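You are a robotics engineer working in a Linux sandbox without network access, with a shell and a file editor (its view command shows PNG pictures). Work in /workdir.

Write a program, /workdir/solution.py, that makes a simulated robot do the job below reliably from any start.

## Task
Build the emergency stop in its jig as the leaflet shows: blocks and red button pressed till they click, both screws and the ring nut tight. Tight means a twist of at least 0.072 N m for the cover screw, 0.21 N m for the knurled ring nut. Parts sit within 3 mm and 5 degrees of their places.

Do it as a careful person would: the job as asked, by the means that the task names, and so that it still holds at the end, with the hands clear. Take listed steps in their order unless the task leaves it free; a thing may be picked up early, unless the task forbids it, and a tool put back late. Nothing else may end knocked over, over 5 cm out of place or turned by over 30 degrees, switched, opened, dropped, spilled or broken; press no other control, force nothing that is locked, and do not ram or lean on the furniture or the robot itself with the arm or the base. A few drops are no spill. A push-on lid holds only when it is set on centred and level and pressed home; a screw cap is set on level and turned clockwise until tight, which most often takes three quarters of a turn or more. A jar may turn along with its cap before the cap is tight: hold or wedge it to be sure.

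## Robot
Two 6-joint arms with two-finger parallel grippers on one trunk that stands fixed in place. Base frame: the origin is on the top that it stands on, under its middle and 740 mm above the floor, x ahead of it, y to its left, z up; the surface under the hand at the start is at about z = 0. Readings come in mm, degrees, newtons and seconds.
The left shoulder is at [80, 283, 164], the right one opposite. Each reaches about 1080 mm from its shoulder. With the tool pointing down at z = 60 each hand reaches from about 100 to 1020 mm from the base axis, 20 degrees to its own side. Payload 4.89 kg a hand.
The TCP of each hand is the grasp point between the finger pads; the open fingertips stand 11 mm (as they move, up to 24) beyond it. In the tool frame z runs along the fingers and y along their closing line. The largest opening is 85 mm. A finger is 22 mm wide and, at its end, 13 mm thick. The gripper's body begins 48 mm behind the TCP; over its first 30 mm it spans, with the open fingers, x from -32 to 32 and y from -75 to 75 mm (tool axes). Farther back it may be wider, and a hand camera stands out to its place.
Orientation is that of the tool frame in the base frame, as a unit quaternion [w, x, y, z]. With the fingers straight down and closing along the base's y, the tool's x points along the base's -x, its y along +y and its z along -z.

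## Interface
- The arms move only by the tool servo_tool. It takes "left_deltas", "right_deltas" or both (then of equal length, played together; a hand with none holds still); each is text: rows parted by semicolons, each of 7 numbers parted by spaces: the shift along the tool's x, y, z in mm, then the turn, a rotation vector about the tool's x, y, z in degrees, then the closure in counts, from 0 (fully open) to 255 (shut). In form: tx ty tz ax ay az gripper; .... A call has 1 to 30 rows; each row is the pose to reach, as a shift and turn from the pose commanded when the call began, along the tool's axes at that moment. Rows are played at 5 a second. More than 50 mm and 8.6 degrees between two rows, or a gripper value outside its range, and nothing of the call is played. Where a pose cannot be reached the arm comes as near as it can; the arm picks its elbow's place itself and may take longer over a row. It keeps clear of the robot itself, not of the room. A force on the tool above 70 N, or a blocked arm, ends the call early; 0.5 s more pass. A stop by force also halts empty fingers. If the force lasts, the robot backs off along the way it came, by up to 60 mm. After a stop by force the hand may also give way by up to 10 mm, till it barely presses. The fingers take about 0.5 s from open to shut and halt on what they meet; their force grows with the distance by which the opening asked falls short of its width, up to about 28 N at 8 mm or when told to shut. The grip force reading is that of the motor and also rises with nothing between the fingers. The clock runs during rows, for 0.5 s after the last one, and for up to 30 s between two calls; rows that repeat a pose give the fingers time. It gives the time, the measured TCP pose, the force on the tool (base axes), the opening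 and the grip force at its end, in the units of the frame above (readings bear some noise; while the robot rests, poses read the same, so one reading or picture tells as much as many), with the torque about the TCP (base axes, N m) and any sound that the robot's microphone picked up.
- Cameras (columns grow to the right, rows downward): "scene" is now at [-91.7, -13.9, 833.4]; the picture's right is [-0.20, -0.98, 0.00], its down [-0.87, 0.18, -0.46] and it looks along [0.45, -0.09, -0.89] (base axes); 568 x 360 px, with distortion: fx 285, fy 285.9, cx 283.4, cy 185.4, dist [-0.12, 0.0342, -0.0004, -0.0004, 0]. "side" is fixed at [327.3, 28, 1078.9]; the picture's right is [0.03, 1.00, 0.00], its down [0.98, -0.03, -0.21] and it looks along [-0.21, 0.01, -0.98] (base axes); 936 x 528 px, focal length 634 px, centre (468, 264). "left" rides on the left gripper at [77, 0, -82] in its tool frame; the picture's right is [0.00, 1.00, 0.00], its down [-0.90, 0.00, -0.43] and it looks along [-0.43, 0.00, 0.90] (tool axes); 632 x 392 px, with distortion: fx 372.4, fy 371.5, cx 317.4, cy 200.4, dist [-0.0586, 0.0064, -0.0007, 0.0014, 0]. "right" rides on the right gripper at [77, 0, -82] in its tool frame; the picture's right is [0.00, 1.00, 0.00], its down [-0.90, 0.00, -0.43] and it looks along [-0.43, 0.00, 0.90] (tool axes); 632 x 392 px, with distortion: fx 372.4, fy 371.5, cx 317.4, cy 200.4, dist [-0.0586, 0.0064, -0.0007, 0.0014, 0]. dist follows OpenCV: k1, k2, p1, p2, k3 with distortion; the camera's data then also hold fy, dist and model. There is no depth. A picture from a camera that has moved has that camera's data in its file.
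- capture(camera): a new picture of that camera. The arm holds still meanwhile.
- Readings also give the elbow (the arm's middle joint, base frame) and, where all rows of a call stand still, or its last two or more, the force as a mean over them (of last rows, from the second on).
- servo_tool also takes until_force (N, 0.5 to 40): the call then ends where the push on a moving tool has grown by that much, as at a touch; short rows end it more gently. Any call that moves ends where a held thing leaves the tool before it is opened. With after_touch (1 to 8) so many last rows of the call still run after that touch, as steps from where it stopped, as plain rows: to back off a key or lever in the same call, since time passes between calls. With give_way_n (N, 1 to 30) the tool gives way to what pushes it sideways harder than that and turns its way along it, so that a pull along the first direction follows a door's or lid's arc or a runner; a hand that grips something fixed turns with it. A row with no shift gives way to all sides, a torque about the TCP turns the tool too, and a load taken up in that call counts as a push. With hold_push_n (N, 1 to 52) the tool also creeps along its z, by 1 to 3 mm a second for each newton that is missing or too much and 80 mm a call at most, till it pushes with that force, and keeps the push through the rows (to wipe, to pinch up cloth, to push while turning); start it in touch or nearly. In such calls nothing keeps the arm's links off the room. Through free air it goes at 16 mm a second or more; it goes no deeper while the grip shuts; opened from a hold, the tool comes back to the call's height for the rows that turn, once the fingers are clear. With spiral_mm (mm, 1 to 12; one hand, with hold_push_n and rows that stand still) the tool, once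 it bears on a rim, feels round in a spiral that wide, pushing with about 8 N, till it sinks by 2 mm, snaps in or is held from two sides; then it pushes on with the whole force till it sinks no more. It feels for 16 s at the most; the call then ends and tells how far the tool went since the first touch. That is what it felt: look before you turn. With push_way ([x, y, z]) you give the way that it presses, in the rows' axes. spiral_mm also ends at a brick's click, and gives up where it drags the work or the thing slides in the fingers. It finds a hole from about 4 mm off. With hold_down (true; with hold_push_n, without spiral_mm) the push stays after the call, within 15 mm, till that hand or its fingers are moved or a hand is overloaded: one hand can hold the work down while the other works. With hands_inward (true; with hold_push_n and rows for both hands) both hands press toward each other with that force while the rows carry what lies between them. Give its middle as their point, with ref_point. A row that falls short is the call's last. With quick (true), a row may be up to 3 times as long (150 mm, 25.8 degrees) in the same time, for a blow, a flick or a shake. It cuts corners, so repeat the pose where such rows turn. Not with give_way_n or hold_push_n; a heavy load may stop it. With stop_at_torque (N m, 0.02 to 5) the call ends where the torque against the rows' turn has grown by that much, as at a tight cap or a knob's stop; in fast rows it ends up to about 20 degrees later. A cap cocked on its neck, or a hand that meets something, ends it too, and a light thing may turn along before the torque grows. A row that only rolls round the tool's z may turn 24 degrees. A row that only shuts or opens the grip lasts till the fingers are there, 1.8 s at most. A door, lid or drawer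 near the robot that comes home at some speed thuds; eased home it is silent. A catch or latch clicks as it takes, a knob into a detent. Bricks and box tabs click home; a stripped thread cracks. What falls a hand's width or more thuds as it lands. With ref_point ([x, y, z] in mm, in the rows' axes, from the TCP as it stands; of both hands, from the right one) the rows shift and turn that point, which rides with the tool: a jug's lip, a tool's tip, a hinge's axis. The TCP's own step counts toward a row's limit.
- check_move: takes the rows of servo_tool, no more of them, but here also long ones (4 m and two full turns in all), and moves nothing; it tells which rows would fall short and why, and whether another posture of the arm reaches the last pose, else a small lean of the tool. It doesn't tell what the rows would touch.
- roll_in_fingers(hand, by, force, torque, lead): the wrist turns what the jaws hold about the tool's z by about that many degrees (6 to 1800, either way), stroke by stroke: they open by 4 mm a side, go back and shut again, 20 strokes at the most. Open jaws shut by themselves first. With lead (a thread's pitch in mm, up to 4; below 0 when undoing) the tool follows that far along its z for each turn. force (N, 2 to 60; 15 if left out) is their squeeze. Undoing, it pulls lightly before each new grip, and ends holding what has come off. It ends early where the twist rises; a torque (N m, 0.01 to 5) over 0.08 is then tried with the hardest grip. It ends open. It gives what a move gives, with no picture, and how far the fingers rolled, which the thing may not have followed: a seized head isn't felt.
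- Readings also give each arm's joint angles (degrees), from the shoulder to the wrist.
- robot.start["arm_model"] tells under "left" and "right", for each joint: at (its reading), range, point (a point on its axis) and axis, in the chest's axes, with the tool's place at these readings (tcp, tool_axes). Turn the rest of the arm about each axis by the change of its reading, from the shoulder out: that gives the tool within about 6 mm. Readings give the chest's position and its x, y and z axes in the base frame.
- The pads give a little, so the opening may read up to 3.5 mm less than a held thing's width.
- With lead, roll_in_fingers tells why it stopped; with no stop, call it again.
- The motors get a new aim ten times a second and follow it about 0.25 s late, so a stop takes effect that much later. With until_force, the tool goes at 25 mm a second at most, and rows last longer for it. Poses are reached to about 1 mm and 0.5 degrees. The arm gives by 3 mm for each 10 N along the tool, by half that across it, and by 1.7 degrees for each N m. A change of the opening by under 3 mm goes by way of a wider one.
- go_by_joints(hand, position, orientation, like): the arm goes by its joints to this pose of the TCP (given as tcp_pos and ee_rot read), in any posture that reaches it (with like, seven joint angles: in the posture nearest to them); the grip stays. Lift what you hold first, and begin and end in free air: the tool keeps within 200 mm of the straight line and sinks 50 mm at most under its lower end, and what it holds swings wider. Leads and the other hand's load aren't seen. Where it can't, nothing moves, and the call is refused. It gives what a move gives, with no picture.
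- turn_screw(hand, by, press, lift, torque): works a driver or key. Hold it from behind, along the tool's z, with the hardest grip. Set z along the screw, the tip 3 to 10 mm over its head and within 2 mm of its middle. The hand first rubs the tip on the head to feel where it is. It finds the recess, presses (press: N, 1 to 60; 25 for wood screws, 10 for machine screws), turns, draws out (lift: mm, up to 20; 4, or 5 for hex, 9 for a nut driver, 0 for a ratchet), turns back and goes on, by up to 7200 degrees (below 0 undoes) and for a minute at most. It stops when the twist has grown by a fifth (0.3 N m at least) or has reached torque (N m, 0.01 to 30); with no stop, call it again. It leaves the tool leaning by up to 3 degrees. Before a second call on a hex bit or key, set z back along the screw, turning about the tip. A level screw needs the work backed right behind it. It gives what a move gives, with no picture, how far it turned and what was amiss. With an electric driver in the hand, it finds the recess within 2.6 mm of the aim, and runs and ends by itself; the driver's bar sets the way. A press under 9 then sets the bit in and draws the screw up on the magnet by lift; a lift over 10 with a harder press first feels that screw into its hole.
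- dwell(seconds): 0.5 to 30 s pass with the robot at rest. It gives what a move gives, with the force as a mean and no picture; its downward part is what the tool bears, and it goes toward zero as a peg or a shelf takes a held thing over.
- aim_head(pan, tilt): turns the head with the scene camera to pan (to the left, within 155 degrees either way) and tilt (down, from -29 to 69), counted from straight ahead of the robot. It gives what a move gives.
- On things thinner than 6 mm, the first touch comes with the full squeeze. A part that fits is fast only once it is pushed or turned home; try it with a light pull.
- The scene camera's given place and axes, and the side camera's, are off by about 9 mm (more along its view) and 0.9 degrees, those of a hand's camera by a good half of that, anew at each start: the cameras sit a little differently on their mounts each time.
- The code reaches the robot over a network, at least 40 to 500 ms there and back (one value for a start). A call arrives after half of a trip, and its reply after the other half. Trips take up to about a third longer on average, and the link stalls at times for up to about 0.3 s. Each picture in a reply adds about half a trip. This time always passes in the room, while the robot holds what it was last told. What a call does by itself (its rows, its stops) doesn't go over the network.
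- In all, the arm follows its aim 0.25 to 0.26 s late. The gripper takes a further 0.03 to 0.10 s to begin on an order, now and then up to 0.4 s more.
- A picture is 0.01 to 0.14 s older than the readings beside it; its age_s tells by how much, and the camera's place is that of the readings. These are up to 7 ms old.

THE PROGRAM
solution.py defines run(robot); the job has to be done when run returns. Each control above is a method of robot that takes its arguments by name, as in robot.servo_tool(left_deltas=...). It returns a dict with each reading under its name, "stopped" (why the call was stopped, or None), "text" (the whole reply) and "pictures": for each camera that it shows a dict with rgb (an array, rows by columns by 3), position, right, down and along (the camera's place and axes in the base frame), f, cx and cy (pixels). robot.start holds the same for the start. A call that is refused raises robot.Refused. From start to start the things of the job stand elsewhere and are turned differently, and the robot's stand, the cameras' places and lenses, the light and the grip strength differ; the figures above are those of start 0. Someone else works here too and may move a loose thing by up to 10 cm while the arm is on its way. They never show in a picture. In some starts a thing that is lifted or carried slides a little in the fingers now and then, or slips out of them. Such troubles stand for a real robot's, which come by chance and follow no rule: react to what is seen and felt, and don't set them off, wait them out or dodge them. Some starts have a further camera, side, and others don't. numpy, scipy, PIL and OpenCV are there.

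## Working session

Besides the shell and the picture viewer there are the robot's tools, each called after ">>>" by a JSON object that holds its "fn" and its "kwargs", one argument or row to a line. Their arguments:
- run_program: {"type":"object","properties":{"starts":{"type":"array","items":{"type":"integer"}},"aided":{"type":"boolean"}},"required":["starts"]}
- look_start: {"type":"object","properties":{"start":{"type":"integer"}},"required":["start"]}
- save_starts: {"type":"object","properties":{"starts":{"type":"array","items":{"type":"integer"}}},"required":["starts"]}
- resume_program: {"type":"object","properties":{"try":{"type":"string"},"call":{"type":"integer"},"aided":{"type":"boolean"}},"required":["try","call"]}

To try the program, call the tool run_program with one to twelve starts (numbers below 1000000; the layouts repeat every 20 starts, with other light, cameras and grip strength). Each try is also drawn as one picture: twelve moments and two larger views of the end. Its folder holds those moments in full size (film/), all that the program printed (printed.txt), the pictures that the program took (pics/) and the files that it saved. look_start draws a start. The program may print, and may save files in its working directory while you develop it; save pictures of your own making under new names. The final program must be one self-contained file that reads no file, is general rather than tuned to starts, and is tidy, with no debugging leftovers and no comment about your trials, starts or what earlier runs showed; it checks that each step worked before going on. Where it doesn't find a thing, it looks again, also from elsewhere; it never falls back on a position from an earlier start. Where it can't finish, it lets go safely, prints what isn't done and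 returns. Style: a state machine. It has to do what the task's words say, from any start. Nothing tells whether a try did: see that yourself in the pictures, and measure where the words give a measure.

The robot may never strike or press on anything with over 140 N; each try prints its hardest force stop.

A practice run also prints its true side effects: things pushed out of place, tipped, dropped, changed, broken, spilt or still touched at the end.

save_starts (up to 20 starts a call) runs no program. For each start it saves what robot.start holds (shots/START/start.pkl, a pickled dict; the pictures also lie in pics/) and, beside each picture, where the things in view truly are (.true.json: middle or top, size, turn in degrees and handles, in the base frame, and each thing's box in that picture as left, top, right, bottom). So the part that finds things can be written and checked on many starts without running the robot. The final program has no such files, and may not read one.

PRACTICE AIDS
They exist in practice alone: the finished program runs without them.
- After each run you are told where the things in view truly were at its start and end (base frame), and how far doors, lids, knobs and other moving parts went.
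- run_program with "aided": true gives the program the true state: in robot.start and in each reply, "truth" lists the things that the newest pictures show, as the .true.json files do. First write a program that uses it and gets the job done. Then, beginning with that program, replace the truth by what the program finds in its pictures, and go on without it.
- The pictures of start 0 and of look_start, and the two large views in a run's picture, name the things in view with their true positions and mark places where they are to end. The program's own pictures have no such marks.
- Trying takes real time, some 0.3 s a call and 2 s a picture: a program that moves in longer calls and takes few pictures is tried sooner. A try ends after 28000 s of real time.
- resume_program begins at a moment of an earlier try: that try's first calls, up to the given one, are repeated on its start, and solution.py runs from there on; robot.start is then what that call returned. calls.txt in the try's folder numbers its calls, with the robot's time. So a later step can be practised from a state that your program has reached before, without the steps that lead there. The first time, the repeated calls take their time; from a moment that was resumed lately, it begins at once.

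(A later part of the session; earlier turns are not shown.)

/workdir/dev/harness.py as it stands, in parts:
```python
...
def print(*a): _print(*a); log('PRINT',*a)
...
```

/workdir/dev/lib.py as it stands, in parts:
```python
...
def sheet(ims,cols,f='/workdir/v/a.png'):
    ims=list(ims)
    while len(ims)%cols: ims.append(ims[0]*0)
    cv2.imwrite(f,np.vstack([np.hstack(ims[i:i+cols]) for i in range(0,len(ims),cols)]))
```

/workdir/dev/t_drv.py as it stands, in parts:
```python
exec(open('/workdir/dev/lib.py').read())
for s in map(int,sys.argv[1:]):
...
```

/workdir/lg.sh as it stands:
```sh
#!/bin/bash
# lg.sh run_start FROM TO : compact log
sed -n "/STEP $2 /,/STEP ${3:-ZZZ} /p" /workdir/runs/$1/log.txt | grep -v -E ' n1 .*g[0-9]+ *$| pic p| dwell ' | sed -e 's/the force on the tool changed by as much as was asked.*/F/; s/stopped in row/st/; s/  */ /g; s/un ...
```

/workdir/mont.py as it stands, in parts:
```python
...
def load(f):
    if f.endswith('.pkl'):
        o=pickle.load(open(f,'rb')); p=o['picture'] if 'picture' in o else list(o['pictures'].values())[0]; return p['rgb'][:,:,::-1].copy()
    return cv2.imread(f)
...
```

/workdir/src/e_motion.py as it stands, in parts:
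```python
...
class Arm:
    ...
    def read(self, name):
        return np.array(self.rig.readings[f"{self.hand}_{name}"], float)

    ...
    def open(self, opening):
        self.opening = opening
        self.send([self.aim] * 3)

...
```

View /workdir/start0/pics/000_side.png

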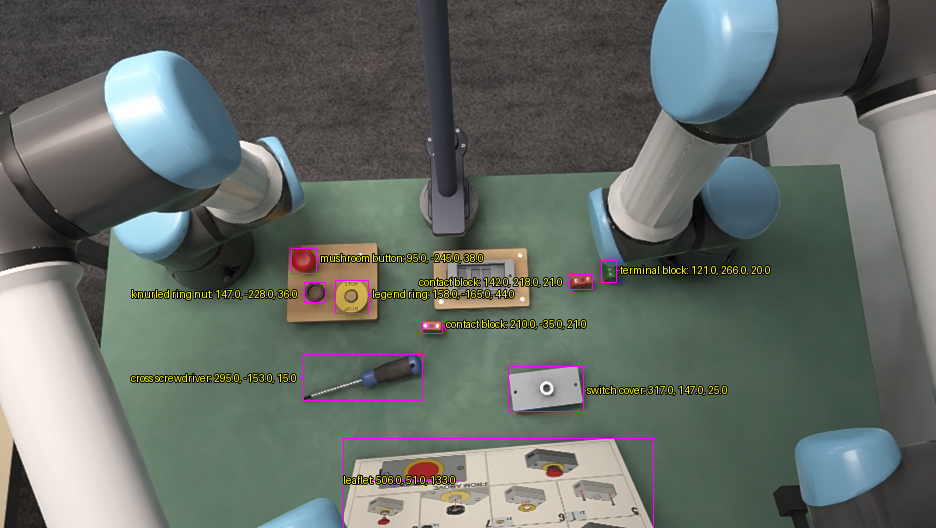

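```bash
cd /workdir && ls runs/034_start0 | head -80; ./lg.sh 034_start0 FIRST_SCREW TIGHTEN_FIRST_SCREW 200 | head -90
```

```text
calls.txt
film
film.png
job_0000_SURVEY.pkl
job_0040_FIRST_CONTACT.pkl
job_0062_SECOND_CONTACT.pkl
job_0077_TERMINAL.pkl
job_0096_COVER.pkl
job_0113_FIRST_SCREW.pkl
job_0144_RUN_FIRST_SCREW.pkl
job_0152_RUN_FIRST_SCREW.pkl
job_0158_RUN_FIRST_SCREW.pkl
job_0169_RUN_FIRST_SCREW.pkl
log.txt
p001.pkl
p002.pkl
p003.pkl
p004.pkl
p005.pkl
p006.pkl
p007.pkl
p008.pkl
p009.pkl
p010.pkl
p011.pkl
p012.pkl
p013.pkl
p014.pkl
p015.pkl
p016.pkl
p017.pkl
p018.pkl
p019.pkl
p020.pkl
p021.pkl
p022.pkl
p023.pkl
p024.pkl
p025.pkl
p026.pkl
p027.pkl
p028.pkl
p029.pkl
p030.pkl
pics
printed.txt
solution.py
start.pkl
STEP FIRST_SCREW call 113 t264 real 238
 grip first screw right y-90 l0 w9 o27 c22 end [129.9 1. 90.5] y120 l0
 #114 t271 servo r n7 [ 92.5 -144.6 139.4] y-90 l0.1 F[-0.2 -0.7 -0.8] w27.5 g0 
 confirm first screw [ 89.5 -149.7 27. ] y89.7 t0 TRUE [ 90. -150. 27.] y90.0 t0 err [-0.5 0.3 0. ]
 #116 t277 servo r n17 [ 88.4 -151.9 74.2] y-90 l0.2 F[ 0. 0.2 -0.6] w27.5 g0 {'uf': 4} 
 #120 t281 servo r n4 [ 88.1 -148.9 65.8] y-90 l0.2 F[-0.3 -0.4 0.8] w27.5 g0 {'uf': 4} 
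 #121 t282 servo r n3 [ 88.3 -148.5 65.9] y-90 l0.4 F[0. 0. 0.2] w9.2 g27 
 #122 t284 servo r n5 [ 88.9 -149.1 110.5] y-90 l0.3 F[0.2 0.2 0.6] w9.2 g28 
 #123 t290 servo r n23 [120.5 -33.4 142.5] y73 l0.4 F[ 0.3 -1. -0.4] w9.2 g28 
 #124 t292 servo r n8 [130.1 0.5 137.9] y120 l0.2 F[ 0.1 -0.8 0.2] w9.2 g28 
 held first screw d[-1.9 0.6 1.2] rot[-1.2 -1.7 -0. ] a0.80 at[-3.3 1.1 62. ] tilt 2.1 TRUE [129. 2. 99.] y-60.0 t2 err [-0.9 0.3 -1.1]
 case [-0.09, 0.34, 0.0] -0.11
 #127 t294 servo r n3 [130.7 0.6 129.2] y120 l2.1 F[-0.9 0.6 0.1] w9.2 g29 {'uf': 3.0} 
 #133 t300 servo r n29 [130.4 -1.4 124.8] y120 l2.1 F[-0.1 -0.5 0.9] w9.2 g28 {'uf': 4} st 5 (right hand): F
 #134 t317 servo r n2 [134.8 0.9 118.6] y120 l1.9 F[-1.5 0.4 7.2] w9.2 g28 {'hold_push_n': 9, 'spiral_mm': 4.0} the right tool went since the first touch: [4.2, 1.0, -5.9]
 #135 t319 servo r n4 [135.6 -1.7 139.1] y120 l2.1 F[-0.2 0.2 -0.5] w9.2 g28 
 held first screw d[-5.4 1.3 -1.1] rot[ -1.6 -10.1 -0.2] a0.66 at[-12.5 3. 60.4] tilt 10.2 TRUE [134. -1. 106.] y-54.0 t5 err [-2.8 4.7 -6.1]
 case [0.52, -0.29, 0.0] 0.13
 #137 t320 servo r n2 [129.9 2. 140.2] y120 l12.1 F[ 1.3 -1. -0.5] w9.2 g28 
 #138 t322 servo r n3 [129.5 0.4 129. ] y119 l12.4 F[-0.1 -0.5 -0.8] w9.2 g28 {'uf': 3.0} 
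 #142 t330 servo r n29 [129.9 -1.1 90.4] y119 l12.4 F[-0.6 -0.1 0.2] w8.8 g27 {'uf': 4} st 28 (right hand): F
 #143 t332 servo r n3 [131.2 -0.4 90.5] y119 l12.4 F[0.6 0.4 0.5] w18.5 g0 
 #144 t333 servo r n3 [123.4 7.1 139.9] y119 l12.4 F[-0.1 0.6 0.3] w18.5 g0 
STEP RUN_FIRST_SCREW call 144 t333 real 320
 #145 t335 servo r n4 [130.1 0.7 135. ] y120 l0.5 F[0.1 0. 0. ] w18.5 g0 
 #146 t338 servo r n11 [130.6 1.8 90.7] y120 l0.4 F[-0.9 0.9 0.1] w18.5 g0 {'uf': 4} 
 #150 t386 roll_ r n1 [119.1 -6.4 88.8] y175 l0.4 F[ 0.5 0.1 -0.1] w0.1 g22 {'by': 360, 'force': 15, 'torque': 0.06} fingers rolled: 285.0 | strokes: 6 | stopped: the grip shut on nothing
 #151 t388 servo r n3 [119.1 -6.4 88.8] y175 l0.4 F[ 0.7 0.7 -0.6] w18.7 g0 
 #152 t390 servo r n7 [129.7 2.4 143.8] y120 l0.1 F[0.7 1. 0. ] w18.7 g0 
PRINT Trouble with running the first screw down: the first screw does not get tight
STEP RUN_FIRST_SCREW call 152 t390 real 361
 #153 t392 servo r n3 [129.4 0.9 134.2] y120 l0.1 F[-0.9 0.1 0.2] w18.7 g0 
 #154 t395 servo r n11 [129.8 1.1 92.8] y120 l0.1 F[-0.4 -0.6 0.1] w18.7 g0 {'uf': 4} 
 #156 t398 roll_ r n1 [129.8 1.1 89.8] y120 l0.1 F[-0.3 0.2 -0.5] w0.0 g23 {'by': 360, 'force': 15, 'torque': 0.06} fingers rolled: 0.0 | strokes: 0 | stopped: the jaws are shut, and hold nothing
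 #157 t399 servo r n3 [129.8 1.1 89.8] y120 l0.1 F[-1. 0.4 -0.1] w18.6 g0 
 #158 t400 servo r n3 [129.7 -0.3 143.9] y120 l0.1 F[ 0.3 0. -0.2] w18.6 g0 
PRINT Trouble with running the first screw down: the first screw does not get tight
STEP RUN_FIRST_SCREW call 158 t400 real 366
 #159 t402 servo r n3 [130.3 0.9 133. ] y120 l0.3 F[-1.1 -0.1 0.3] w18.6 g0 
 #160 t405 servo r n11 [129.6 0.5 91.8] y120 l0.3 F[-0.3 0. 0.7] w18.6 g0 {'uf': 4} 
 #167 t412 roll_ r n1 [130.1 1.5 89.9] y120 l0.3 F[-0.3 0.5 0.2] w0.0 g22 {'by': 360, 'force': 15, 'torque': 0.06} fingers rolled: 0.0 | strokes: 0 | stopped: the jaws are shut, and hold nothing
 #168 t414 servo r n3 [130.1 1.5 89.9] y120 l0.3 F[ 0. -0.1 0.9] w18.7 g0 
 #169 t415 servo r n3 [129.4 -0.4 145. ] y120 l0.0 F[ 0.3 0. -0.1] w18.7 g0 
PRINT Trouble with running the first screw down: the first screw does not get tight
STEP RUN_FIRST_SCREW call 169 t415 real 374
 #170 t417 servo r n3 [128.9 0.8 134.3] y120 l0.2 F[ 0.7 1. -0.3] w18.7 g0 
 #171 t420 servo r n11 [130. 1.7 92.9] y120 l0.2 F[ 0.2 -0.1 -0.2] w18.7 g0 {'uf': 4} 
 #175 t425 roll_ r n1 [130. 0.6 88.5] y120 l0.2 F[-0.2 -0.1 0.2] w0.0 g23 {'by': 360, 'force': 15, 'torque': 0.06} fingers rolled: 0.0 | strokes: 0 | stopped: the jaws are shut, and hold nothing
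 #176 t426 servo r n3 [130. 0.6 88.5] y120 l0.2 F[ 0.3 -0.5 0.2] w18.9 g0 
 #177 t427 servo r n3 [129. 0.4 143.6] y120 l0.0 F[ 1.2 -0.5 0.6] w18.9 g0 
PRINT Trouble with running the first screw down: the first screw does not get tight
 #178 t429 servo r n5 [128.5 3. 252.4] y120 l0.2 F[-0.2 0.1 0. ] w30.1 g0 
PRINT Not done: running the first screw down, setting in the second screw, running the second screw down, tightening the first screw, tightening the second screw, putting the screwdriver back, the leg
END call 178 t429 real 381
```

```bash
cd /workdir && sed -n 108,118p runs/034_start0/calls.txt | cut -c1-200; grep -n "STEP" runs/034_start0/log.txt; sed -n 288,302p src/d_vision.py; grep -n -A12 "^def fit_height" src/d_vision.py
```

```text
108 256.4 s servo_tool
109 258.8 s servo_tool
110 261.1 s servo_tool
111 262.5 s servo_tool
112 263.5 s servo_tool
113 263.6 s capture
114 270.8 s servo_tool
115 270.9 s capture
116 277.1 s servo_tool
117 277.9 s servo_tool
118 278.7 s servo_tool
1:STEP SURVEY call 0 t0 real 0
18:STEP CALIBRATE call 14 t29 real 24
45:STEP INVENTORY call 38 t95 real 76
68:STEP FIRST_CONTACT call 40 t115 real 107
96:STEP SECOND_CONTACT call 62 t161 real 141
117:STEP TERMINAL call 77 t191 real 165
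142:STEP COVER call 96 t229 real 203
165:STEP FIRST_SCREW call 113 t264 real 238
203:STEP RUN_FIRST_SCREW call 144 t333 real 320
213:STEP RUN_FIRST_SCREW call 152 t390 real 361
221:STEP RUN_FIRST_SCREW call 158 t400 real 366
234:STEP RUN_FIRST_SCREW call 169 t415 real 374

    def __init__(self, view, shape, others):
        self.view, self.shape, self.others = view, shape, others
        self.solids = [s for s in shape.bodies if s.colour == shape.colour]
        self.to_camera = view.pose.inv()
        self.unseen = 0.03 if shape is LEAFLET else 0.25    # how much a hidden part of the outline counts against it
        taken = view.paint(t.pose.apply(s.corners) for t in others if t.shape is not TRAY for s in t.shape.bodies
                           if (t.shape is LEAFLET or s.colour == shape.colour or shape.colour in NEUTRALS)
                           and self.to_camera.apply(t.pose.apply(s.corners))[:, 2].min() > 10)
        taken = cv2.dilate(taken, np.ones((7, 7), np.uint8))
        own = (view.colours[shape.colour] & (taken == 0)).astype(np.uint8)
        own = cv2.morphologyEx(own, cv2.MORPH_CLOSE, np.ones((3, 3), np.uint8))
        self.patches = cv2.findContours(own, cv2.RETR_EXTERNAL, cv2.CHAIN_APPROX_SIMPLE)[0]
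        self.own = cv2.drawContours(own, self.patches, -1, 1, -1)
        self.ground = view.colours["bench"] | view.colours["wood"]
213:def fit_height(view, shape, seat, covers):
214-    """How far a part stands above its seat, and how well the edges then agree."""
215-    sighting = Sighting(view, shape, lambda x: (view.pose, seat.shifted(x)), covers)
216-    x, agreement = best_fit(sighting, (0.3, 0.3, 4), [z * UP for z in (0, 2.5, 5, 8)])
217-    return x[2], agreement
218-
219-
220-def calibrate(arm, views, rough, jig, case):
221-    """Fits the camera's place on the hand to views of the jig (rough: its pose as each view has it).
222-    Gives that place, the poses of jig and case, and how well each view agrees."""
223-    found = []
224-    for view, pose in zip(views, rough):
225-        alone = Sighting(view, JIG, lambda x, view=view, pose=pose: (view.pose, nudged(pose, x)))
```

```bash
cd /workdir && cat runs/035_start0/log.txt | cut -c1-700; cat runs/035_start0/printed.txt | head
```

```text
  #1 t285 servo r n21 [130.   14.  172.5] y75 l0.5 F[-0.5  0.   0. ] w0.2 g23  
  #2 t287 servo r n8 [130.5   3.2 169.9] y121 l0.3 F[ 0.2  0.5 -0.5] w0.2 g23  
steps 0 (-0.9 1.2 14.6) (0.2 1.1 14.8) (-0.3 1.2 14.8) (0.3 0.7 14.8) (-0.1 0.8 14.8) (-0.3 2.0 14.5) (0.3 0.5 14.5) (-0.2 0.7 13.5) (-0.6 0.7 13.9) (-0.3 1.3 14.1) (-1.1 1.6 15.0) (-0.7 1.6 14.9) (-0.9 1.5 15.0) (-0.4 1.5 14.9) (-1.3 1.7 15.0) (-0.9 1.7 15.0) (-0.5 1.7 15.0) (-0.8 1.2 14.9) (-0.3 1.2 14.9) (0.2 1.4 14.8)
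steps 1 (-0.9 1.3 14.7) (-0.8 1.9 14.7) (-0.6 1.4 13.8) (-0.7 1.0 13.9) (-0.6 1.8 15.3) (-0.5 1.4 15.3) (-0.5 1.0 15.3) (-0.2 1.5 15.2) (-0.2 1.1 15.2) (-0.2 0.7 15.2) (0.8 0.8 15.0) (-0.2 1.5 14.9) (-0.3 0.8 14.0) (-0.6 1.2 14.9) (-0.6 1.6 14.8) (-0.5 1.1 14.8) (0.6 1.7 14.8) (0.5 2.1 14.9) (0.2 1.4 14.2) (0.2 1.8 14.1)
steps 2 (0.1 1.0 13.8) (0.1 1.1 13.4) (0.2 1.9 13.8) (0.1 0.8 14.5) (0.1 0.9 14.1) (0.0 1.1 14.5) (0.0 1.1 14.0) (0.3 1.5 14.2) (0.4 1.5 13.9) (0.3 1.7 14.7) (0.3 1.7 15.1) (0.2 1.7 14.3) (-0.3 1.8 13.9) (-0.4 1.7 13.4) (-1.4 2.0 14.1) (-0.2 1.8 14.0) (-0.3 1.8 13.5) (-0.3 1.8 14.1) (-0.3 1.8 14.4) (-0.3 1.8 14.8)
approach (0, 0, 10) (-0.7 1.0 13.6) (-0.6 1.6 15.2) (-0.7 0.9 13.7) (-0.7 0.8 14.8) (-0.6 1.4 14.7)
approach (4, 0, 10) (-0.5 0.6 13.8) (0.3 0.0 14.0) (0.4 1.1 13.6) (0.4 0.7 14.9) (0.7 1.0 14.7)
approach (-4, 0, 10) (-0.2 0.5 13.7) (0.1 0.5 13.5) (-0.7 0.4 13.7) (0.2 2.4 14.8) (-0.3 1.9 13.9)
approach (0, 4, 10) (0.1 1.4 15.0) (0.3 1.8 14.6) (0.5 0.6 15.2) (-1.1 0.8 13.8) (-1.1 1.4 15.4)
approach (0, -4, 10) (-0.2 2.4 13.7) (-0.6 1.6 13.0) (-0.6 2.5 14.1) (0.3 2.0 13.8) (-0.1 1.4 15.1)
descent 1 (-0.2 1.4 14.3) (0.1 1.3 14.2) (0.6 1.4 14.3) (-1.2 1.1 14.3)
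descent 3 (0.3 1.1 13.9) (-0.4 1.9 14.8) (-0.4 2.1 14.4) (0.1 1.4 14.2)
descent 8 (0.4 1.6 13.2) (-0.2 1.6 14.0) (-0.9 0.7 13.9) (0.9 1.7 14.9)
dither (-1.2 1.6 13.9) (0.0 1.9 14.4) (-0.4 1.7 15.0) (-1.2 2.0 14.2) (-1.0 1.1 15.1)
rest (-1.0 1.1 15.1) (-1.0 1.1 15.1) (-1.0 1.1 15.1) (-1.0 1.1 15.1)
descent steps (-1.0 1.1 16.1) (0.0 1.0 15.2) (-1.1 1.3 15.0) (-1.2 1.0 15.1) (-1.2 1.3 15.0) (-2.0 1.4 14.3) (-0.5 1.2 14.4) (-0.8 1.1 14.6) (-0.6 1.0 14.4) (-0.6 1.1 14.3) (-0.6 1.1 14.7) (-0.6 1.1 15.7) (-0.6 1.1 14.8) (0.6 0.9 14.8) (0.3 0.9 14.2)
descent steps 3 (0.4 1.0 14.3) (-0.7 1.4 14.4) (0.5 0.8 14.8) (0.2 0.0 14.8) (0.3 -0.1 15.2) (-0.8 0.2 14.1) (-0.9 -0.1 14.8) (-0.2 1.9 15.4) (1.3 1.3 15.6) (0.6 0.4 16.0) (0.9 0.7 15.0) (0.2 1.7 15.2) (0.6 1.4 14.2) (-1.2 1.1 14.1) (-0.9 2.0 14.0)
```

```bash
cd /workdir && ./lg.sh 034_start2 FIRST_SCREW TIGHTEN_FIRST_SCREW 200 | head -90; ./lg.sh 034_start6 FIRST_SCREW TIGHTEN_FIRST_SCREW 200 | head -50
```

```text
STEP FIRST_SCREW call 111 t236 real 210
 grip first screw right y-60 l0 w9 o27 c21 end [170.1 -0.9 90.5] y-60 l0
 #112 t247 servo r n22 [209.2 190.4 139.4] y-60 l0.4 F[ 0.2 0.2 -0.3] w27.2 g0 
 confirm first screw [209.8 190.2 27. ] y89.8 t0 TRUE [210. 190. 27.] y-90.0 t0 err [-0.2 0.2 0. ]
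 #114 t254 servo r n17 [208.2 190.3 73.6] y-60 l0.1 F[-0.5 0.6 -0.2] w27.2 g0 {'uf': 4} 
 #116 t256 servo r n4 [210. 190.2 65.3] y-60 l0.1 F[ 0.4 -0.5 1.2] w27.2 g0 {'uf': 4} 
 #117 t258 servo r n3 [210. 190.2 65.5] y-60 l0.1 F[-0.2 0.2 -0.5] w9.4 g40 
 #118 t259 servo r n5 [210.1 190.8 111.7] y-60 l0.1 F[0. 0.6 0.5] w9.4 g40 
 #119 t263 servo r n11 [168.7 -0.8 139.5] y-60 l0.1 F[ 0.2 -0.2 0. ] w9.4 g40 
 held first screw d[-1. -0.1 0.6] rot[ 0.2 -2. 0. ] a0.85 at[-1.8 -0.1 60.9] tilt 1.9 TRUE [169. -1. 101.] y-90.0 t1 err [ 0.1 -0.6 -0.4]
 case [0.19, -0.52, 0.0] -0.05
 #122 t265 servo r n3 [171.4 -2.1 128.1] y-60 l1.9 F[ 0.8 -0.2 -0.5] w9.4 g40 {'uf': 3.0} 
 #124 t272 servo r n29 [170.6 -1.8 89.2] y-60 l1.9 F[ 0.4 -0.5 0.5] w9.4 g40 {'uf': 4} st 28 (right hand): F
 #125 t273 servo r n3 [170.6 -1.8 89.2] y-60 l1.8 F[ 0.1 0.4 -0.4] w18.1 g0 
 #126 t274 servo r n2 [171. -2.6 141.9] y-60 l1.9 F[ 0.3 -0.1 -0.4] w19.0 g0 
STEP RUN_FIRST_SCREW call 126 t274 real 249
 #127 t276 servo r n3 [169.8 -0.4 134.8] y-60 l0.6 F[-0.6 0. 0.8] w19.0 g0 
 #128 t279 servo r n11 [171.9 -2.6 91.2] y-60 l0.3 F[-0.5 0.1 0.2] w19.0 g0 {'uf': 4} 
 #135 t309 roll_ r n1 [170.5 -0.5 88.9] y-60 l0.2 F[ 0.6 0.2 -0.1] w14.8 g0 {'by': 360, 'force': 15, 'torque': 0.06} fingers rolled: 360.0 | strokes: 3
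 #136 t310 servo r n3 [170.5 -0.4 88.9] y-60 l0.2 F[ 0.9 -0.3 -1.1] w18.7 g0 
 #142 t340 roll_ r n1 [170.3 -0.7 88.7] y-61 l0.3 F[ 0.6 -0.1 0.6] w14.7 g0 {'by': 360, 'force': 15, 'torque': 0.06} fingers rolled: 360.0 | strokes: 3
 #143 t341 servo r n3 [170.3 -0.8 89.2] y-61 l0.3 F[ 0.5 0.3 -0.2] w19.0 g0 
 #147 t377 roll_ r n1 [170.3 -1. 88.1] y64 l0.1 F[-0.4 0.9 0.3] w14.8 g0 {'by': 360, 'force': 15, 'torque': 0.06} fingers rolled: 280.0 | strokes: 4 | stopped: the twist at the wrist rose to the torqu
 #148 t378 servo r n3 [170.3 -1. 88.1] y64 l0.1 F[0.5 0.5 0.5] w18.7 g0 
 #149 t382 servo r n16 [170.2 -1.4 144. ] y-60 l0.4 F[-0.2 -0.7 0. ] w18.7 g0 
 height 1.9 a0.91
STEP SECOND_SCREW call 150 t382 real 348
 grip second screw right y-165 l0 w9 o27 c20 end [170.1 -98.9 90.5] y45 l0
 #151 t392 servo r n20 [194.7 93.3 141.5] y100 l0.2 F[0.3 0.1 0.8] w26.6 g0 
 #152 t395 servo r n14 [209. 151.2 139.7] y-165 l0.1 F[ 0.2 -0.8 -0.4] w26.6 g0 
 confirm second screw [209.8 149.9 27. ] y89.8 t0 TRUE [210. 150. 27.] y-90.0 t0 err [-0.2 -0.1 0. ]
 #154 t401 servo r n17 [210.2 149. 73.3] y-165 l0.1 F[0.1 0.8 0.5] w26.6 g0 {'uf': 4} 
 #158 t405 servo r n4 [210. 150.1 66. ] y-165 l0.1 F[ 0.6 -0.4 0.3] w26.6 g0 {'uf': 4} 
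 #159 t406 servo r n3 [210.1 150.9 66.3] y-165 l0.0 F[-0.4 -0.1 -0.1] w9.0 g40 
 #160 t408 servo r n5 [208.9 150.2 111.5] y-165 l0.1 F[-0.3 -0.5 0.2] w9.0 g40 
 #161 t413 servo r n23 [169.6 -98.8 138.2] y45 l0.2 F[ 0.6 -0.8 -0.1] w9.0 g40 
 held second screw d[-0.7 0.2 -0.1] rot[-0.4 -0.5 -0. ] a0.82 at[-1.2 0.3 60.9] tilt 0.6 TRUE [170. -98. 99.] y120.0 t0 err [ 0.3 -0. 0.3]
 case [-0.57, -0.03, 0.0] 0.36
 #164 t416 servo r n3 [168.6 -99.4 128.8] y45 l0.6 F[ 0.9 -0.5 -0.1] w9.0 g40 {'uf': 3.0} 
 #170 t426 servo r n29 [170.1 -99.6 89.9] y45 l0.6 F[ 0.1 0.5 -0.5] w9.0 g40 {'uf': 4} st 28 (right hand): F
 #171 t427 servo r n3 [170.1 -99.6 89.9] y45 l0.6 F[-0.2 -0.1 -0.6] w17.6 g0 
 #172 t428 servo r n2 [ 170.7 -100.1 138.7] y45 l0.5 F[0.7 0.1 0.4] w17.6 g0 
STEP RUN_SECOND_SCREW call 172 t428 real 383
 #173 t430 servo r n3 [170.4 -98.5 133.8] y45 l0.2 F[0.9 0.6 0.6] w18.8 g0 
 #174 t433 servo r n11 [169.3 -98.5 92.6] y45 l0.2 F[ 0.8 -0.4 0. ] w18.8 g0 {'uf': 4} 
 #181 t464 roll_ r n1 [169.5 -99.3 88.9] y45 l0.3 F[0.2 0. 1.6] w14.8 g0 {'by': 360, 'force': 15, 'torque': 0.06} fingers rolled: 360.0 | strokes: 4
 #182 t465 servo r n3 [169.5 -99.4 88.8] y45 l0.3 F[-0.5 -1.3 1.1] w18.6 g0 
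 #188 t494 roll_ r n1 [170.1 -98.4 88.1] y36 l0.1 F[-0.1 -0.1 -0.3] w14.5 g0 {'by': 360, 'force': 15, 'torque': 0.06} fingers rolled: 220.0 | strokes: 4 | stopped: the twist at the wrist rose to the t
 #189 t495 servo r n3 [170.1 -98.4 88. ] y36 l0.1 F[-0.1 0.8 -0.5] w18.5 g0 
 #190 t497 servo r n3 [171.2 -98.5 144.6] y45 l0.3 F[ 0. 1.2 -0.5] w18.5 g0 
 height 0.9 a0.64
STEP TIGHTEN_FIRST_SCREW call 191 t497 real 444
STEP FIRST_SCREW call 113 t271 real 237
 grip first screw right y90 l0 w9 o27 c22 end [129.8 1. 90.5] y120 l0
 #114 t280 servo r n21 [ 92.5 -133.4 138.1] y74 l0.2 F[0.2 0.2 0.7] w27.2 g0 
 #115 t282 servo r n4 [ 90.3 -149.8 140.3] y90 l0.1 F[ 0.2 -1. 0.3] w27.2 g0 
 confirm first screw [ 90. -150.4 27. ] y89.9 t0 TRUE [ 90. -150. 27.] y90.0 t0 err [-0. -0.4 -0. ]
 #117 t289 servo r n17 [ 90.5 -148.7 73.3] y90 l0.0 F[-0.5 -0.1 0.4] w27.2 g0 {'uf': 4} 
 #119 t292 servo r n4 [ 90.5 -149.9 64.4] y90 l0.1 F[-0.2 -0.1 -0.3] w27.2 g0 {'uf': 4} 
 #120 t293 servo r n3 [ 90.5 -149.9 64.6] y90 l0.1 F[-0.1 -0.2 -0.3] w8.6 g31 
 #121 t295 servo r n5 [ 90.3 -150.6 110.3] y90 l0.1 F[ 1.1 0.2 -0.7] w8.6 g31 
 #122 t297 servo r n7 [129.5 0.9 139.1] y120 l0.2 F[ 0.9 0.8 -0.4] w8.6 g30 
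 held first screw d[-0.7 0.2 0.6] rot[-0.4 -1.7 -0. ] a0.70 at[-0.8 0.4 60. ] tilt 1.8 TRUE [130. 1. 102.] y120.0 t0 err [-0.7 0.1 -0.9]
 case [0.85, 0.32, 0.0] -0.18
 #125 t300 servo r n3 [130.2 2.7 126.5] y120 l1.8 F[ 0.5 -0.4 -0.1] w8.6 g31 {'uf': 3.0} 
 #131 t311 servo r n29 [129.7 2.4 88.8] y120 l1.8 F[-0.3 -0.6 -0.3] w8.6 g30 {'uf': 4} st 27 (right hand): F
 #132 t312 servo r n3 [129.6 3.2 88.7] y120 l1.8 F[ 0.4 0.6 -0.3] w18.1 g0 
 #133 t313 servo r n2 [129.5 3. 139.6] y120 l1.8 F[-0.4 0.6 1. ] w18.1 g0 
STEP RUN_FIRST_SCREW call 133 t313 real 278
 #134 t315 servo r n3 [130.1 1.1 135. ] y120 l0.1 F[-0.3 0.5 0.1] w18.8 g0 
 #135 t318 servo r n11 [129.7 1.3 92.4] y120 l0.1 F[-0.5 -0.3 -0.7] w18.8 g0 {'uf': 4} 
 #137 t338 roll_ r n1 [129.5 0.2 90.2] y-60 l0.4 F[0.1 0.2 0.3] w14.9 g0 {'by': 360, 'force': 15, 'torque': 0.06} fingers rolled: 360.0 | strokes: 3
 #138 t339 servo r n3 [129.4 0.2 90.2] y-60 l0.4 F[0.1 0.5 0.5] w18.9 g0 
 #139 t344 servo r n21 [129.6 1. 89.4] y104 l0.2 F[-0.4 -0.3 0. ] w18.9 g0 
 #140 t345 servo r n2 [129.6 1.1 89.3] y120 l0.0 F[ 0.1 0.8 -0.3] w18.9 g0 
 #141 t371 roll_ r n1 [129.4 1. 88.3] y54 l0.1 F[ 0. 1.1 -0.3] w14.9 g0 {'by': 360, 'force': 15, 'torque': 0.06} fingers rolled: 280.0 | strokes: 4 | stopped: the twist at the wrist rose to the torque
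 #142 t373 servo r n3 [129.4 1. 88.2] y54 l0.1 F[ 0.2 -0.7 0. ] w18.6 g0 
 #143 t375 servo r n9 [129.6 0.9 143.7] y120 l0.1 F[ 0.1 -0.3 -0.4] w18.6 g0 
 height 3.3 a0.58
 #145 t378 servo r n3 [119. 8.7 124.7] y120 l0.2 F[ 0.1 -0.3 -0.3] w85.3 g0 
 height 3.0 a0.72
 #147 t382 servo r n14 [121. -9.7 123.2] y-150 l0.2 F[-0.3 0. -0.7] w85.3 g0 
 height 1.6 a0.70
STEP SECOND_SCREW call 148 t382 real 352
 grip second screw left y15 l0 w9 o27 c31 end [130. 99. 90.5] y45 l0
 #149 t390 servo r n13 [ -83.6 -168.1 430.3] y-147 l0.2 F[0. 1. 0.1] w85.3 g0 
 #150 t395 servo l n18 [ 86.4 -187.4 139.9] y15 l0.3 F[ 0.4 -0.7 -0.2] w27.8 g0 
 confirm second screw [ 89.3 -189.3 27. ] y89.9 t0 TRUE [ 90. -190. 27.] y90.0 t0 err [-0.7 0.7 0. ]
 #152 t401 servo l n17 [ 92.3 -190.8 73. ] y15 l0.1 F[ 0.4 -0.8 0.1] w27.4 g0 {'uf': 4} 
 #154 t404 servo l n4 [ 91.5 -189. 65.3] y15 l0.1 F[-0.5 0.6 -0.4] w27.6 g0 {'uf': 4} 
 #155 t405 servo l n3 [ 91.5 -189. 65.5] y15 l0.1 F[-1. 0.3 0.8] w8.9 g31 
 #156 t407 servo l n5 [ 91.5 -190. 111. ] y15 l0.5 F[-0.6 -0.4 -0.2] w8.9 g31 
 #157 t411 servo l n14 [131.1 101.1 139.4] y45 l0.1 F[ 0.1 0.7 -0.6] w8.9 g31 
 held second screw d[2.8 0.2 0.3] rot[-0.1 10.6 0. ] a0.64 at[ 9. 0.2 60.3] tilt 10.7 TRUE [130. 100. 103.] y119.0 t0 err [-2.6 -2.3 -2.2]
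 case [-0.37, 0.61, 0.0] -0.06
 #159 t413 servo l n2 [128.5 97. 139.2] y45 l10.8 F[0.4 0.2 0. ] w8.9 g31 
 #160 t414 servo l n3 [128.5 97.9 127.9] y45 l10.8 F[ 0.3 -0.1 -0.2] w8.9 g31 {'uf': 3.0} 
 #161 t416 servo l n29 [128.5 97.7 121.7] y45 l10.7 F[-0.1 -0.2 0.8] w8.9 g31 {'uf': 4} st 6 (left hand): F
 #162 t432 servo l n2 [125.6 102.4 89.7] y45 l11.1 F[-0.3 -0.6 0.5] w8.9 g31 {'hold_push_n': 9, 'spiral_mm': 4.0} the left tool went since the first touch: [-3.0, 5.2, -31.7] | st 2 (left hand): it sa
 #163 t434 servo l n3 [125.6 102.4 89.7] y45 l11.1 F[-0.3 -1. 0.1] w17.7 g0 
 #164 t435 servo l n3 [117.7 96.8 138.6] y45 l11.1 F[ 0.2 0.1 -0.1] w17.7 g0 
STEP RUN_SECOND_SCREW call 164 t435 real 399
```

```bash
cd /workdir && export OMP_NUM_THREADS=1 OPENBLAS_NUM_THREADS=1 && cat > dev/t_scr.py <<'EOF'
exec(open('/workdir/dev/lib.py').read())
ims=[]
for d in sorted(glob.glob('/workdir/runs/03[34]_start*')):
    for f in sorted(glob.glob(d+'/p*.pkl')):
        o=pickle.load(open(f,'rb'))
        if o['load'] and o['load'][0].endswith(' screw'):
            im=o['picture']['rgb'][:,:,::-1]
            c=cv2.resize(im[150:270,257:377],None,fx=3,fy=3,interpolation=cv2.INTER_CUBIC)
            cv2.putText(c,d[-10:]+f[-8:-4],(3,14),0,0.5,(0,255,255)); ims.append(c)
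print(len(ims)); sheet(ims[:12],4)
EOF
python3 dev/t_scr.py
```

```text
6
```

View /workdir/v/a.png

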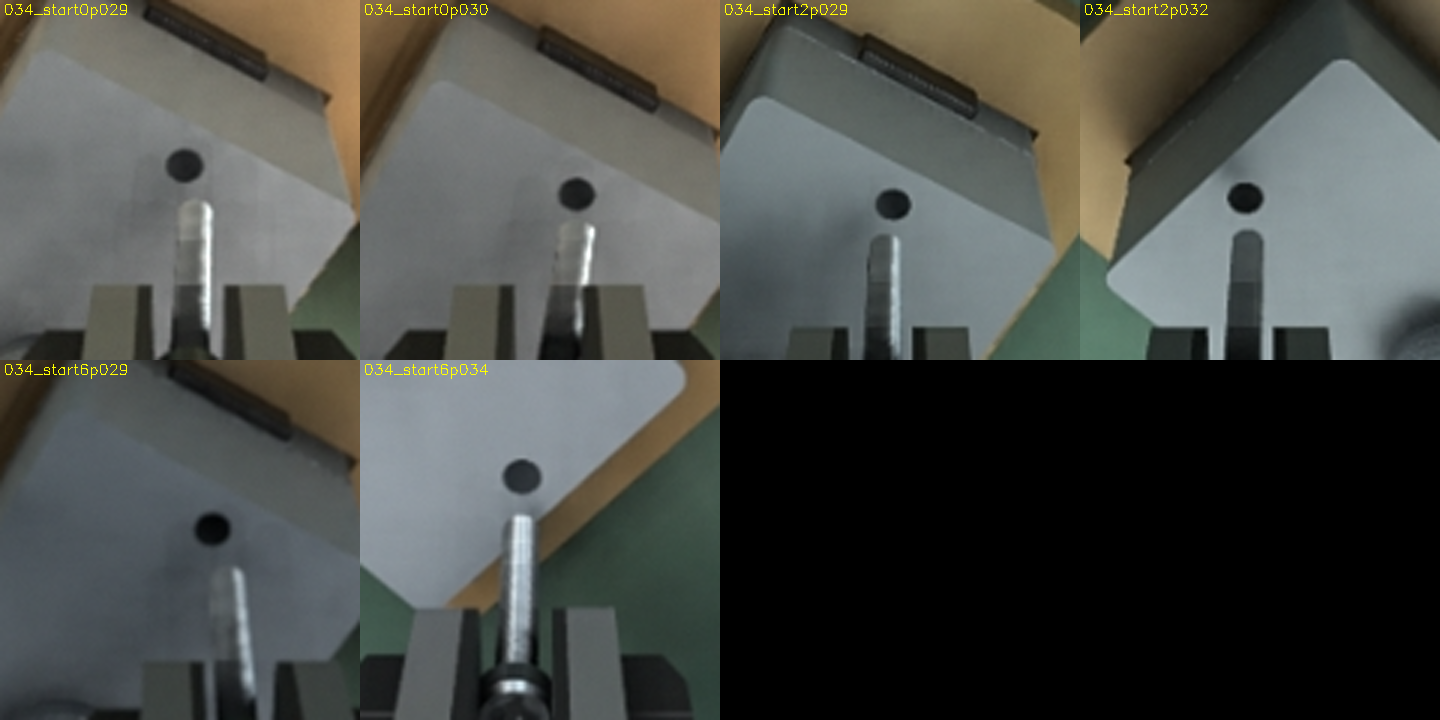

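```bash
cd /workdir && ls runs | tr '\n' ' '; for d in runs/0[012]*; do if grep -q -E "turn_screw|roll_in" $d/calls.txt 2>/dev/null; then echo "== $d: $(grep -c turn_screw $d/calls.txt) turn_screw, $(grep -c roll_in $d/calls.txt) roll"; fi; done
```

```text
002_start0 003_start0 004_start6 005_start6 006_start6 007_start6 008_start6 009_start6 010_start6 011_start6 012_start6 013_start6 014_start6 015_start6 016_start6 017_start6 018_start6 019_start6 020_start6 021_start6 022_start6 023_start6 024_start6 025_start6 026_start6 027_start6 028_start6 029_start6 030_start2 030_start7 031_start0 031_start1 031_start10 031_start11 031_start12 031_start13 031_start3 031_start4 031_start5 031_start6 031_start8 031_start9 032_start14 032_start15 032_start16 032_start17 032_start18 032_start19 033_start2 033_start6 034_start0 034_start2 034_start6 035_start0 == runs/012_start6: 0 turn_screw, 4 roll
== runs/013_start6: 0 turn_screw, 3 roll
== runs/014_start6: 0 turn_screw, 8 roll
== runs/015_start6: 0 turn_screw, 3 roll
== runs/016_start6: 0 turn_screw, 3 roll
== runs/017_start6: 0 turn_screw, 3 roll
== runs/018_start6: 0 turn_screw, 3 roll
== runs/019_start6: 0 turn_screw, 3 roll
== runs/020_start6: 4 turn_screw, 3 roll
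== runs/021_start6: 0 turn_screw, 3 roll
== runs/022_start6: 0 turn_screw, 3 roll
== runs/023_start6: 0 turn_screw, 3 roll
== runs/024_start6: 0 turn_screw, 8 roll
== runs/025_start6: 0 turn_screw, 8 roll
== runs/026_start6: 0 turn_screw, 3 roll
== runs/027_start6: 0 turn_screw, 7 roll
== runs/028_start6: 0 turn_screw, 7 roll
== runs/029_start6: 0 turn_screw, 7 roll
```

```bash
cd /workdir && ./lg.sh 034_start2 TIGHTEN_FIRST_SCREW ZZZ 190 | head -100
```

```text
STEP TIGHTEN_FIRST_SCREW call 191 t497 real 444
 grip screwdriver left y-103 l8 w33 o51 c38 end [237.8 120.8 319.7] y-120 l35
 #192 t503 servo l n20 [ 46.6 148.2 102.4] y-103 l7.9 F[0.1 0.2 0.3] w51.0 g0 
 confirm screwdriver [ 56.5 195. 14.1] y-102.9 t88 TRUE [ 57. 198. 15.] y78.0 t0 err [-0.5 -3. -0.9]
 #194 t508 servo l n17 [ 48.3 153.8 34.3] y-103 l7.9 F[ 0.3 -0.2 0.2] w51.0 g0 {'uf': 4} 
 #197 t511 servo l n4 [ 47.2 156.3 26.1] y-103 l7.9 F[0.5 0.6 0.1] w51.0 g0 {'uf': 4} 
 #198 t512 servo l n3 [ 48. 156.3 26.6] y-103 l7.8 F[-0.1 0.2 0.7] w33.2 g39 
 #199 t514 servo l n5 [ 47.7 156.2 71.3] y-103 l7.8 F[-1.1 -0.1 -0.9] w0.1 g30 
PRINT Trouble with tightening the first screw: the screwdriver has left the left hand
STEP TIGHTEN_FIRST_SCREW call 199 t514 real 455
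 #200 t516 servo l n5 [ 50.9 152.8 103.4] y-90 l0.2 F[-1.1 -0.6 -0.8] w85.3 g0 
 finds screwdriver [(0.81, 0.44), (0.8, 0.44)]
 spot screwdriver (array([ 59.7, 190.9, 14.1]), -101, 88)
 grip screwdriver left y-101 l8 w33 o51 c29 end [237.8 120.8 239.7] y-120 l34
 #202 t520 servo l n5 [ 50. 141.5 101.4] y-101 l8.1 F[ 0. 0.2 -0.1] w51.3 g0 
 confirm screwdriver [ 59.9 190.4 14.1] y-101.1 t88 TRUE [ 62. 193. 15.] y78.0 t22 err [-2.1 -2.6 -0.9]
 #204 t525 servo l n17 [ 52.5 151. 34.6] y-101 l8.1 F[-0.1 0.6 0.3] w51.3 g0 {'uf': 4} 
 #206 t528 servo l n5 [ 52.1 150.9 26.5] y-101 l8.1 F[ 0.1 1.3 -0.2] w51.3 g0 {'uf': 4} 
 #207 t529 servo l n3 [ 52.1 150.9 26.5] y-101 l8.1 F[-0.2 -0.2 0.5] w33.1 g40 
 #208 t530 servo l n5 [ 52.7 150.5 70.7] y-101 l8.0 F[ 0.6 -0.7 -0.5] w33.1 g40 
 #209 t534 servo l n10 [234.9 120.5 241.4] y-120 l34.2 F[ 0.4 -0.6 -1. ] w32.6 g38 
 held screwdriver d[-0.3 0.2 1.2] rot[-0.1 -1.5 0.4] a0.46 at[137.1 0.9 40.2] tilt 43.9 TRUE [248. 141. 204.] y59.0 t45 err [-2.7 -2.8 0.4]
 #211 t538 servo r n10 [186.3 38.8 322.2] y60 l43.9 F[-0.8 0.3 0.4] w51.6 g0 
 #212 t542 servo r n20 [213.8 84.5 267.4] y60 l43.9 F[ 0.2 0. -0.4] w51.6 g0 {'uf': 4} 
 #214 t544 servo r n4 [217.5 91.5 263. ] y60 l43.9 F[-0.4 1.2 0.6] w51.6 g0 {'uf': 4} 
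 #215 t546 servo r n3 [217.5 91.2 263.2] y60 l43.8 F[ 0.2 -0.5 -0.1] w32.6 g40 
 #216 t547 servo l n3 [234.8 120.7 241.2] y-120 l34.2 F[0.9 0.1 0.1] w55.5 g0 
 #217 t548 servo l n4 [258.5 162.7 310.7] y-120 l34.3 F[ 0.7 -0.4 0.4] w55.5 g0 
 held screwdriver d[ 1.3 0. -1.3] rot[ 0.2 -0.2 0. ] a0.49 at[ 2.4 -0.3 180.1] tilt 44.0 TRUE [248. 141. 203.] y59.0 t45 err [-3.9 -4.5 1.2]
 #219 t552 servo l n8 [284. 232.6 431.1] y-133 l0.4 F[-0.4 -0.4 -0.1] w55.5 g0 
 #220 t556 servo r n14 [170.8 0.3 271.6] y110 l0.9 F[ 0. -0.4 -1. ] w32.6 g39 
 twist 0.006 F[ 0. -0.3 -1.6] [-130.0, -25.0]
 held screwdriver d[ 0.9 -0.1 2.9] rot[0.1 0.3 0. ] a0.53 at[ 3.8 -0.5 183. ] tilt 0.9 TRUE [171. 2. 188.] y95.0 t86 err [ 1. -3.8 2. ]
 case [0.6, 0.33, 0.0] 0.18
 #227 t564 servo r n2 [170.9 0.4 254.9] y110 l1.1 F[-0.6 -0.3 -0.6] w32.6 g40 
 #230 t567 servo r n12 [170.1 -0.3 254.1] y110 l1.2 F[ 0.7 0. -0.1] w32.6 g40 {'uf': 3} st 4 (right hand): F
 #231 t573 servo r n30 [170.7 -0. 253.2] y50 l1.2 F[-0.1 -1.8 10. ] w32.6 g40 {'hold_push_n': 9, 'stop_at_torque': 0.07} 
 twist 0.010 F[-0.3 -0.2 9.7] [-130.0, -49.0]
 #237 t585 servo r n30 [170.1 0.2 252.8] y-10 l1.5 F[-1. -1.4 8.7] w32.6 g40 {'hold_push_n': 9, 'stop_at_torque': 0.07} 
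 twist -0.002 F[-0.3 -1.2 8. ] [-130.0, -108.0]
 #243 t593 servo r n10 [170. -0.7 252.9] y-30 l1.5 F[-0.1 -0.2 7.8] w32.6 g40 {'hold_push_n': 9, 'stop_at_torque': 0.07} 
 twist 0.016 F[ 0.4 -0.4 7.9] [-130.0, -128.0]
 #249 t600 servo r n2 [170.9 -1.5 261. ] y-30 l1.5 F[ 0.8 -0.2 -1.4] w32.6 g40 
 #250 t604 servo r n18 [169.8 0.1 263. ] y110 l1.3 F[ 0.6 -0.6 -1.5] w32.6 g40 
 held screwdriver d[ 0.3 -0. -0.2] rot[-0. 0.1 -0. ] a0.50 at[ 4.2 -0.5 182.8] tilt 1.2 TRUE [170. 2. 180.] y101.0 t86 err [ 0.4 -3.8 1.6]
 case [0.83, 0.6, 0.0] 0.11
 #253 t607 servo r n12 [170.8 0.3 253.9] y110 l1.3 F[0.3 0.5 0.9] w32.6 g40 {'uf': 3} st 5 (right hand): F
 #254 t624 servo r n2 [171.7 0.7 253.8] y109 l1.6 F[-0.9 0.5 7.2] w32.3 g40 {'hold_push_n': 9, 'spiral_mm': 2} the right tool went since the first touch: [0.9, 0.3, 0.0]
 #255 t631 servo r n30 [173. 0.1 252.7] y50 l1.6 F[ 0.4 -1.6 7.3] w32.3 g40 {'hold_push_n': 9, 'stop_at_torque': 0.07} 
 twist 0.000 F[-0.1 -0.8 6.9] [-130.0, -136.0]
 #261 t643 servo r n30 [172. 0.2 252.6] y-10 l1.8 F[ 0.4 -2.5 8.9] w32.3 g39 {'hold_push_n': 9, 'stop_at_torque': 0.07} 
 twist -0.002 F[-0.1 -1.8 8.1] [-130.0, 164.0]
 #267 t651 servo r n10 [172.5 -0.4 252.6] y-30 l1.9 F[-0.5 -3.5 6.8] w32.3 g40 {'hold_push_n': 9, 'stop_at_torque': 0.07} 
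 twist -0.004 F[-0.1 -2.9 6.6] [-130.0, 144.0]
 #273 t657 servo r n2 [173.2 -0.1 260.9] y-30 l1.6 F[ 0.1 0.4 -0.5] w31.8 g40 
 #274 t662 servo r n18 [171.4 -0.7 262.8] y110 l1.4 F[-0.4 0.8 -0.3] w31.8 g40 
 held screwdriver d[ 0.5 -0.2 -0.4] rot[ 0.1 0.2 -0. ] a0.49 at[ 4.9 -0.9 182.4] tilt 1.1 TRUE [171. 0. 180.] y104.0 t87 err [ 0.9 -3.1 1.8]
 case [1.2, 0.29, 0.0] 0.04
 #277 t665 servo r n12 [170.5 0. 253.8] y110 l2.2 F[-0.8 1.2 0.1] w31.8 g40 {'uf': 3} st 5 (right hand): F
 #278 t683 servo r n2 [171.9 -2.2 253.6] y109 l2.2 F[-0.6 0.1 8. ] w31.8 g40 {'hold_push_n': 9, 'spiral_mm': 2} the right tool went since the first touch: [0.9, -1.7, -0.1]
 #279 t689 servo r n30 [171.1 -2.6 252.7] y50 l1.8 F[-2.4 0.4 7.5] w31.8 g40 {'hold_push_n': 9, 'stop_at_torque': 0.07} 
 twist -0.014 F[-1.9 0.6 8.4] [-130.0, 135.0]
 #285 t701 servo r n30 [170.6 -2.4 252.6] y-10 l1.8 F[-1.5 1.3 9.9] w31.8 g40 {'hold_push_n': 9, 'stop_at_torque': 0.07} 
 twist -0.012 F[-1.9 0.8 9.2] [-130.0, 75.0]
 #291 t709 servo r n10 [171.1 -2. 252.3] y-30 l1.7 F[-2.3 0.1 7.7] w31.8 g39 {'hold_push_n': 9, 'stop_at_torque': 0.07} 
 twist 0.000 F[-2.1 0.2 8.3] [-130.0, 56.0]
 #297 t716 servo r n2 [171.7 -3.4 260.6] y-30 l2.5 F[ 0.5 -0.6 0.2] w31.8 g40 
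 #298 t720 servo r n18 [170.2 -0.9 261.5] y110 l1.8 F[ 0. 0.2 -0.9] w31.8 g40 
 held screwdriver d[ 1. 0.8 -0.6] rot[-0.7 -0. 0. ] a0.43 at[ 5.9 1.1 181.9] tilt 1.5 TRUE [170. 1. 174.] y107.0 t86 err [ 1.1 -4.7 7. ]
 case [0.51, -0.51, 0.0] -0.01
 #302 t724 servo r n12 [170.4 -1.5 257.7] y110 l2.0 F[-0.4 0.8 1.3] w31.8 g39 {'uf': 3} st 3 (right hand): F
 #303 t741 servo r n2 [172. -1.4 257.3] y109 l2.0 F[-2.1 0. 7.4] w31.8 g40 {'hold_push_n': 9, 'spiral_mm': 2} the right tool went since the first touch: [1.6, 0.4, 0.0]
 #304 t748 servo r n30 [171.8 -1.3 256.8] y50 l1.9 F[-1.3 0.1 7.6] w31.8 g40 {'hold_push_n': 9, 'stop_at_torque': 0.07} 
 twist -0.012 F[-1.2 0.2 7.9] [-130.0, 46.0]
 #310 t760 servo r n30 [171.7 -1.1 256.6] y-10 l2.0 F[-1.2 -0.2 9. ] w31.8 g40 {'hold_push_n': 9, 'stop_at_torque': 0.07} 
 twist -0.012 F[-1. -0.9 7.4] [-130.0, -13.0]
 #316 t768 servo r n10 [171.9 -1.6 256.6] y-30 l1.9 F[-0.4 -0.9 9.1] w31.8 g40 {'hold_push_n': 9, 'stop_at_torque': 0.07} 
 twist -0.006 F[-0.7 -1.1 7.1] [-130.0, -33.0]
 #322 t774 servo r n2 [171.9 -2.2 264.8] y-30 l1.8 F[-0.7 0.3 -1. ] w31.8 g40 
 #323 t778 servo r n18 [170.8 -0.8 261. ] y110 l1.9 F[-0.6 -0.3 -0.7] w31.8 g40 
PRINT Trouble with tightening the first screw: the driver gets no hold in the screw
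 #324 t781 servo r n10 [298.5 94.3 346.2] y90 l45.2 F[ 0.1 -0.4 -0.7] w31.8 g40 
 held screwdriver d[0.5 0. 0.1] rot[-0.1 0.1 -0. ] a0.56 at[ 6.5 1.3 182. ] tilt 44.8 TRUE [299. 156. 284.] y90.0 t44 err [-0.5 -8.8 1.2]
 #326 t786 servo l n12 [299.8 173.6 391.9] y-90 l34.7 F[-0.2 0.1 0.4] w51.4 g0 
 #327 t790 servo l n20 [297.7 130.1 329.6] y-90 l34.7 F[ 0.7 -0.3 -0.3] w51.4 g0 {'uf': 4} 
 #328 t792 servo l n5 [297.8 124.4 322.8] y-90 l34.6 F[-0.4 0.9 -0.2] w51.4 g0 {'uf': 4} 
 #329 t793 servo l n3 [298.2 124.7 322.9] y-90 l34.7 F[1.3 0.3 0.3] w31.4 g40 
 #330 t794 servo r n3 [298.8 94.1 346.1] y90 l45.0 F[ 0.2 1.2 -0.6] w54.9 g0 
 #331 t796 servo r n4 [298.3 33.5 406.6] y90 l45.5 F[0.3 0. 0.9] w54.9 g0 
 held screwdriver d[-0.5 0.2 5.5] rot[-0.2 -7.7 0.5] a0.56 at[136. 1.1 55.2] tilt 37.1 TRUE [298. 155. 283.] y90.0 t44 err [ -0.1 -11.4 -2.4]
 #333 t799 servo r n8 [256.7 -82.6 429.8] y92 l0.1 F[ 0.5 -0.3 0.8] w54.9 g0 
 #334 t804 servo l n17 [ 51.9 152.9 72. ] y-103 l15.5 F[-1.3 0.7 0. ] w31.4 g40 
 held screwdriver d[ 0.4 -0.3 1. ] rot[ 0.1 -1. -0.3] a0.53 at[135.9 0.3 57.8] tilt 86.4 TRUE [ 63. 201. 66.] y77.0 t11 err [-1.4 -4. -6.9]
 #336 t807 servo l n10 [ 46.8 152.7 32.7] y-103 l16.4 F[ 0.1 -0.1 -1.2] w31.4 g40 {'uf': 3.0} 
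 #337 t809 servo l n8 [ 47.9 152.3 25.5] y-103 l16.5 F[-0.3 -0.5 -0.3] w31.4 g40 {'uf': 3.0} st 7 (left hand): F
 #338 t811 servo l n3 [ 47.9 153. 25.7] y-103 l16.5 F[ 0. -0.2 -1.2] w40.8 g0 
 #339 t812 servo l n3 [ 44.5 137.9 72.4] y-103 l16.4 F[-0.4 -0.6 0.7] w40.8 g0 
STEP TIGHTEN_FIRST_SCREW call 339 t812 real 867
 grip screwdriver left y-103 l8 w33 o51 c33 end [237.8 120.8 239.7] y-120 l34
 #340 t815 servo l n4 [ 45.6 148.2 98.8] y-103 l8.4 F[0.6 1. 0.1] w50.7 g0 
```

```bash
cd /workdir && for r in 012 013 014 015 020 021 022 023; do echo "=== $r"; cut -c1-260 runs/${r}_start6/printed.txt | tail -22; done
```

```text
=== 012
=== 013
=== 014
=== 015
=== 020
=== 021
=== 022
=== 023
```

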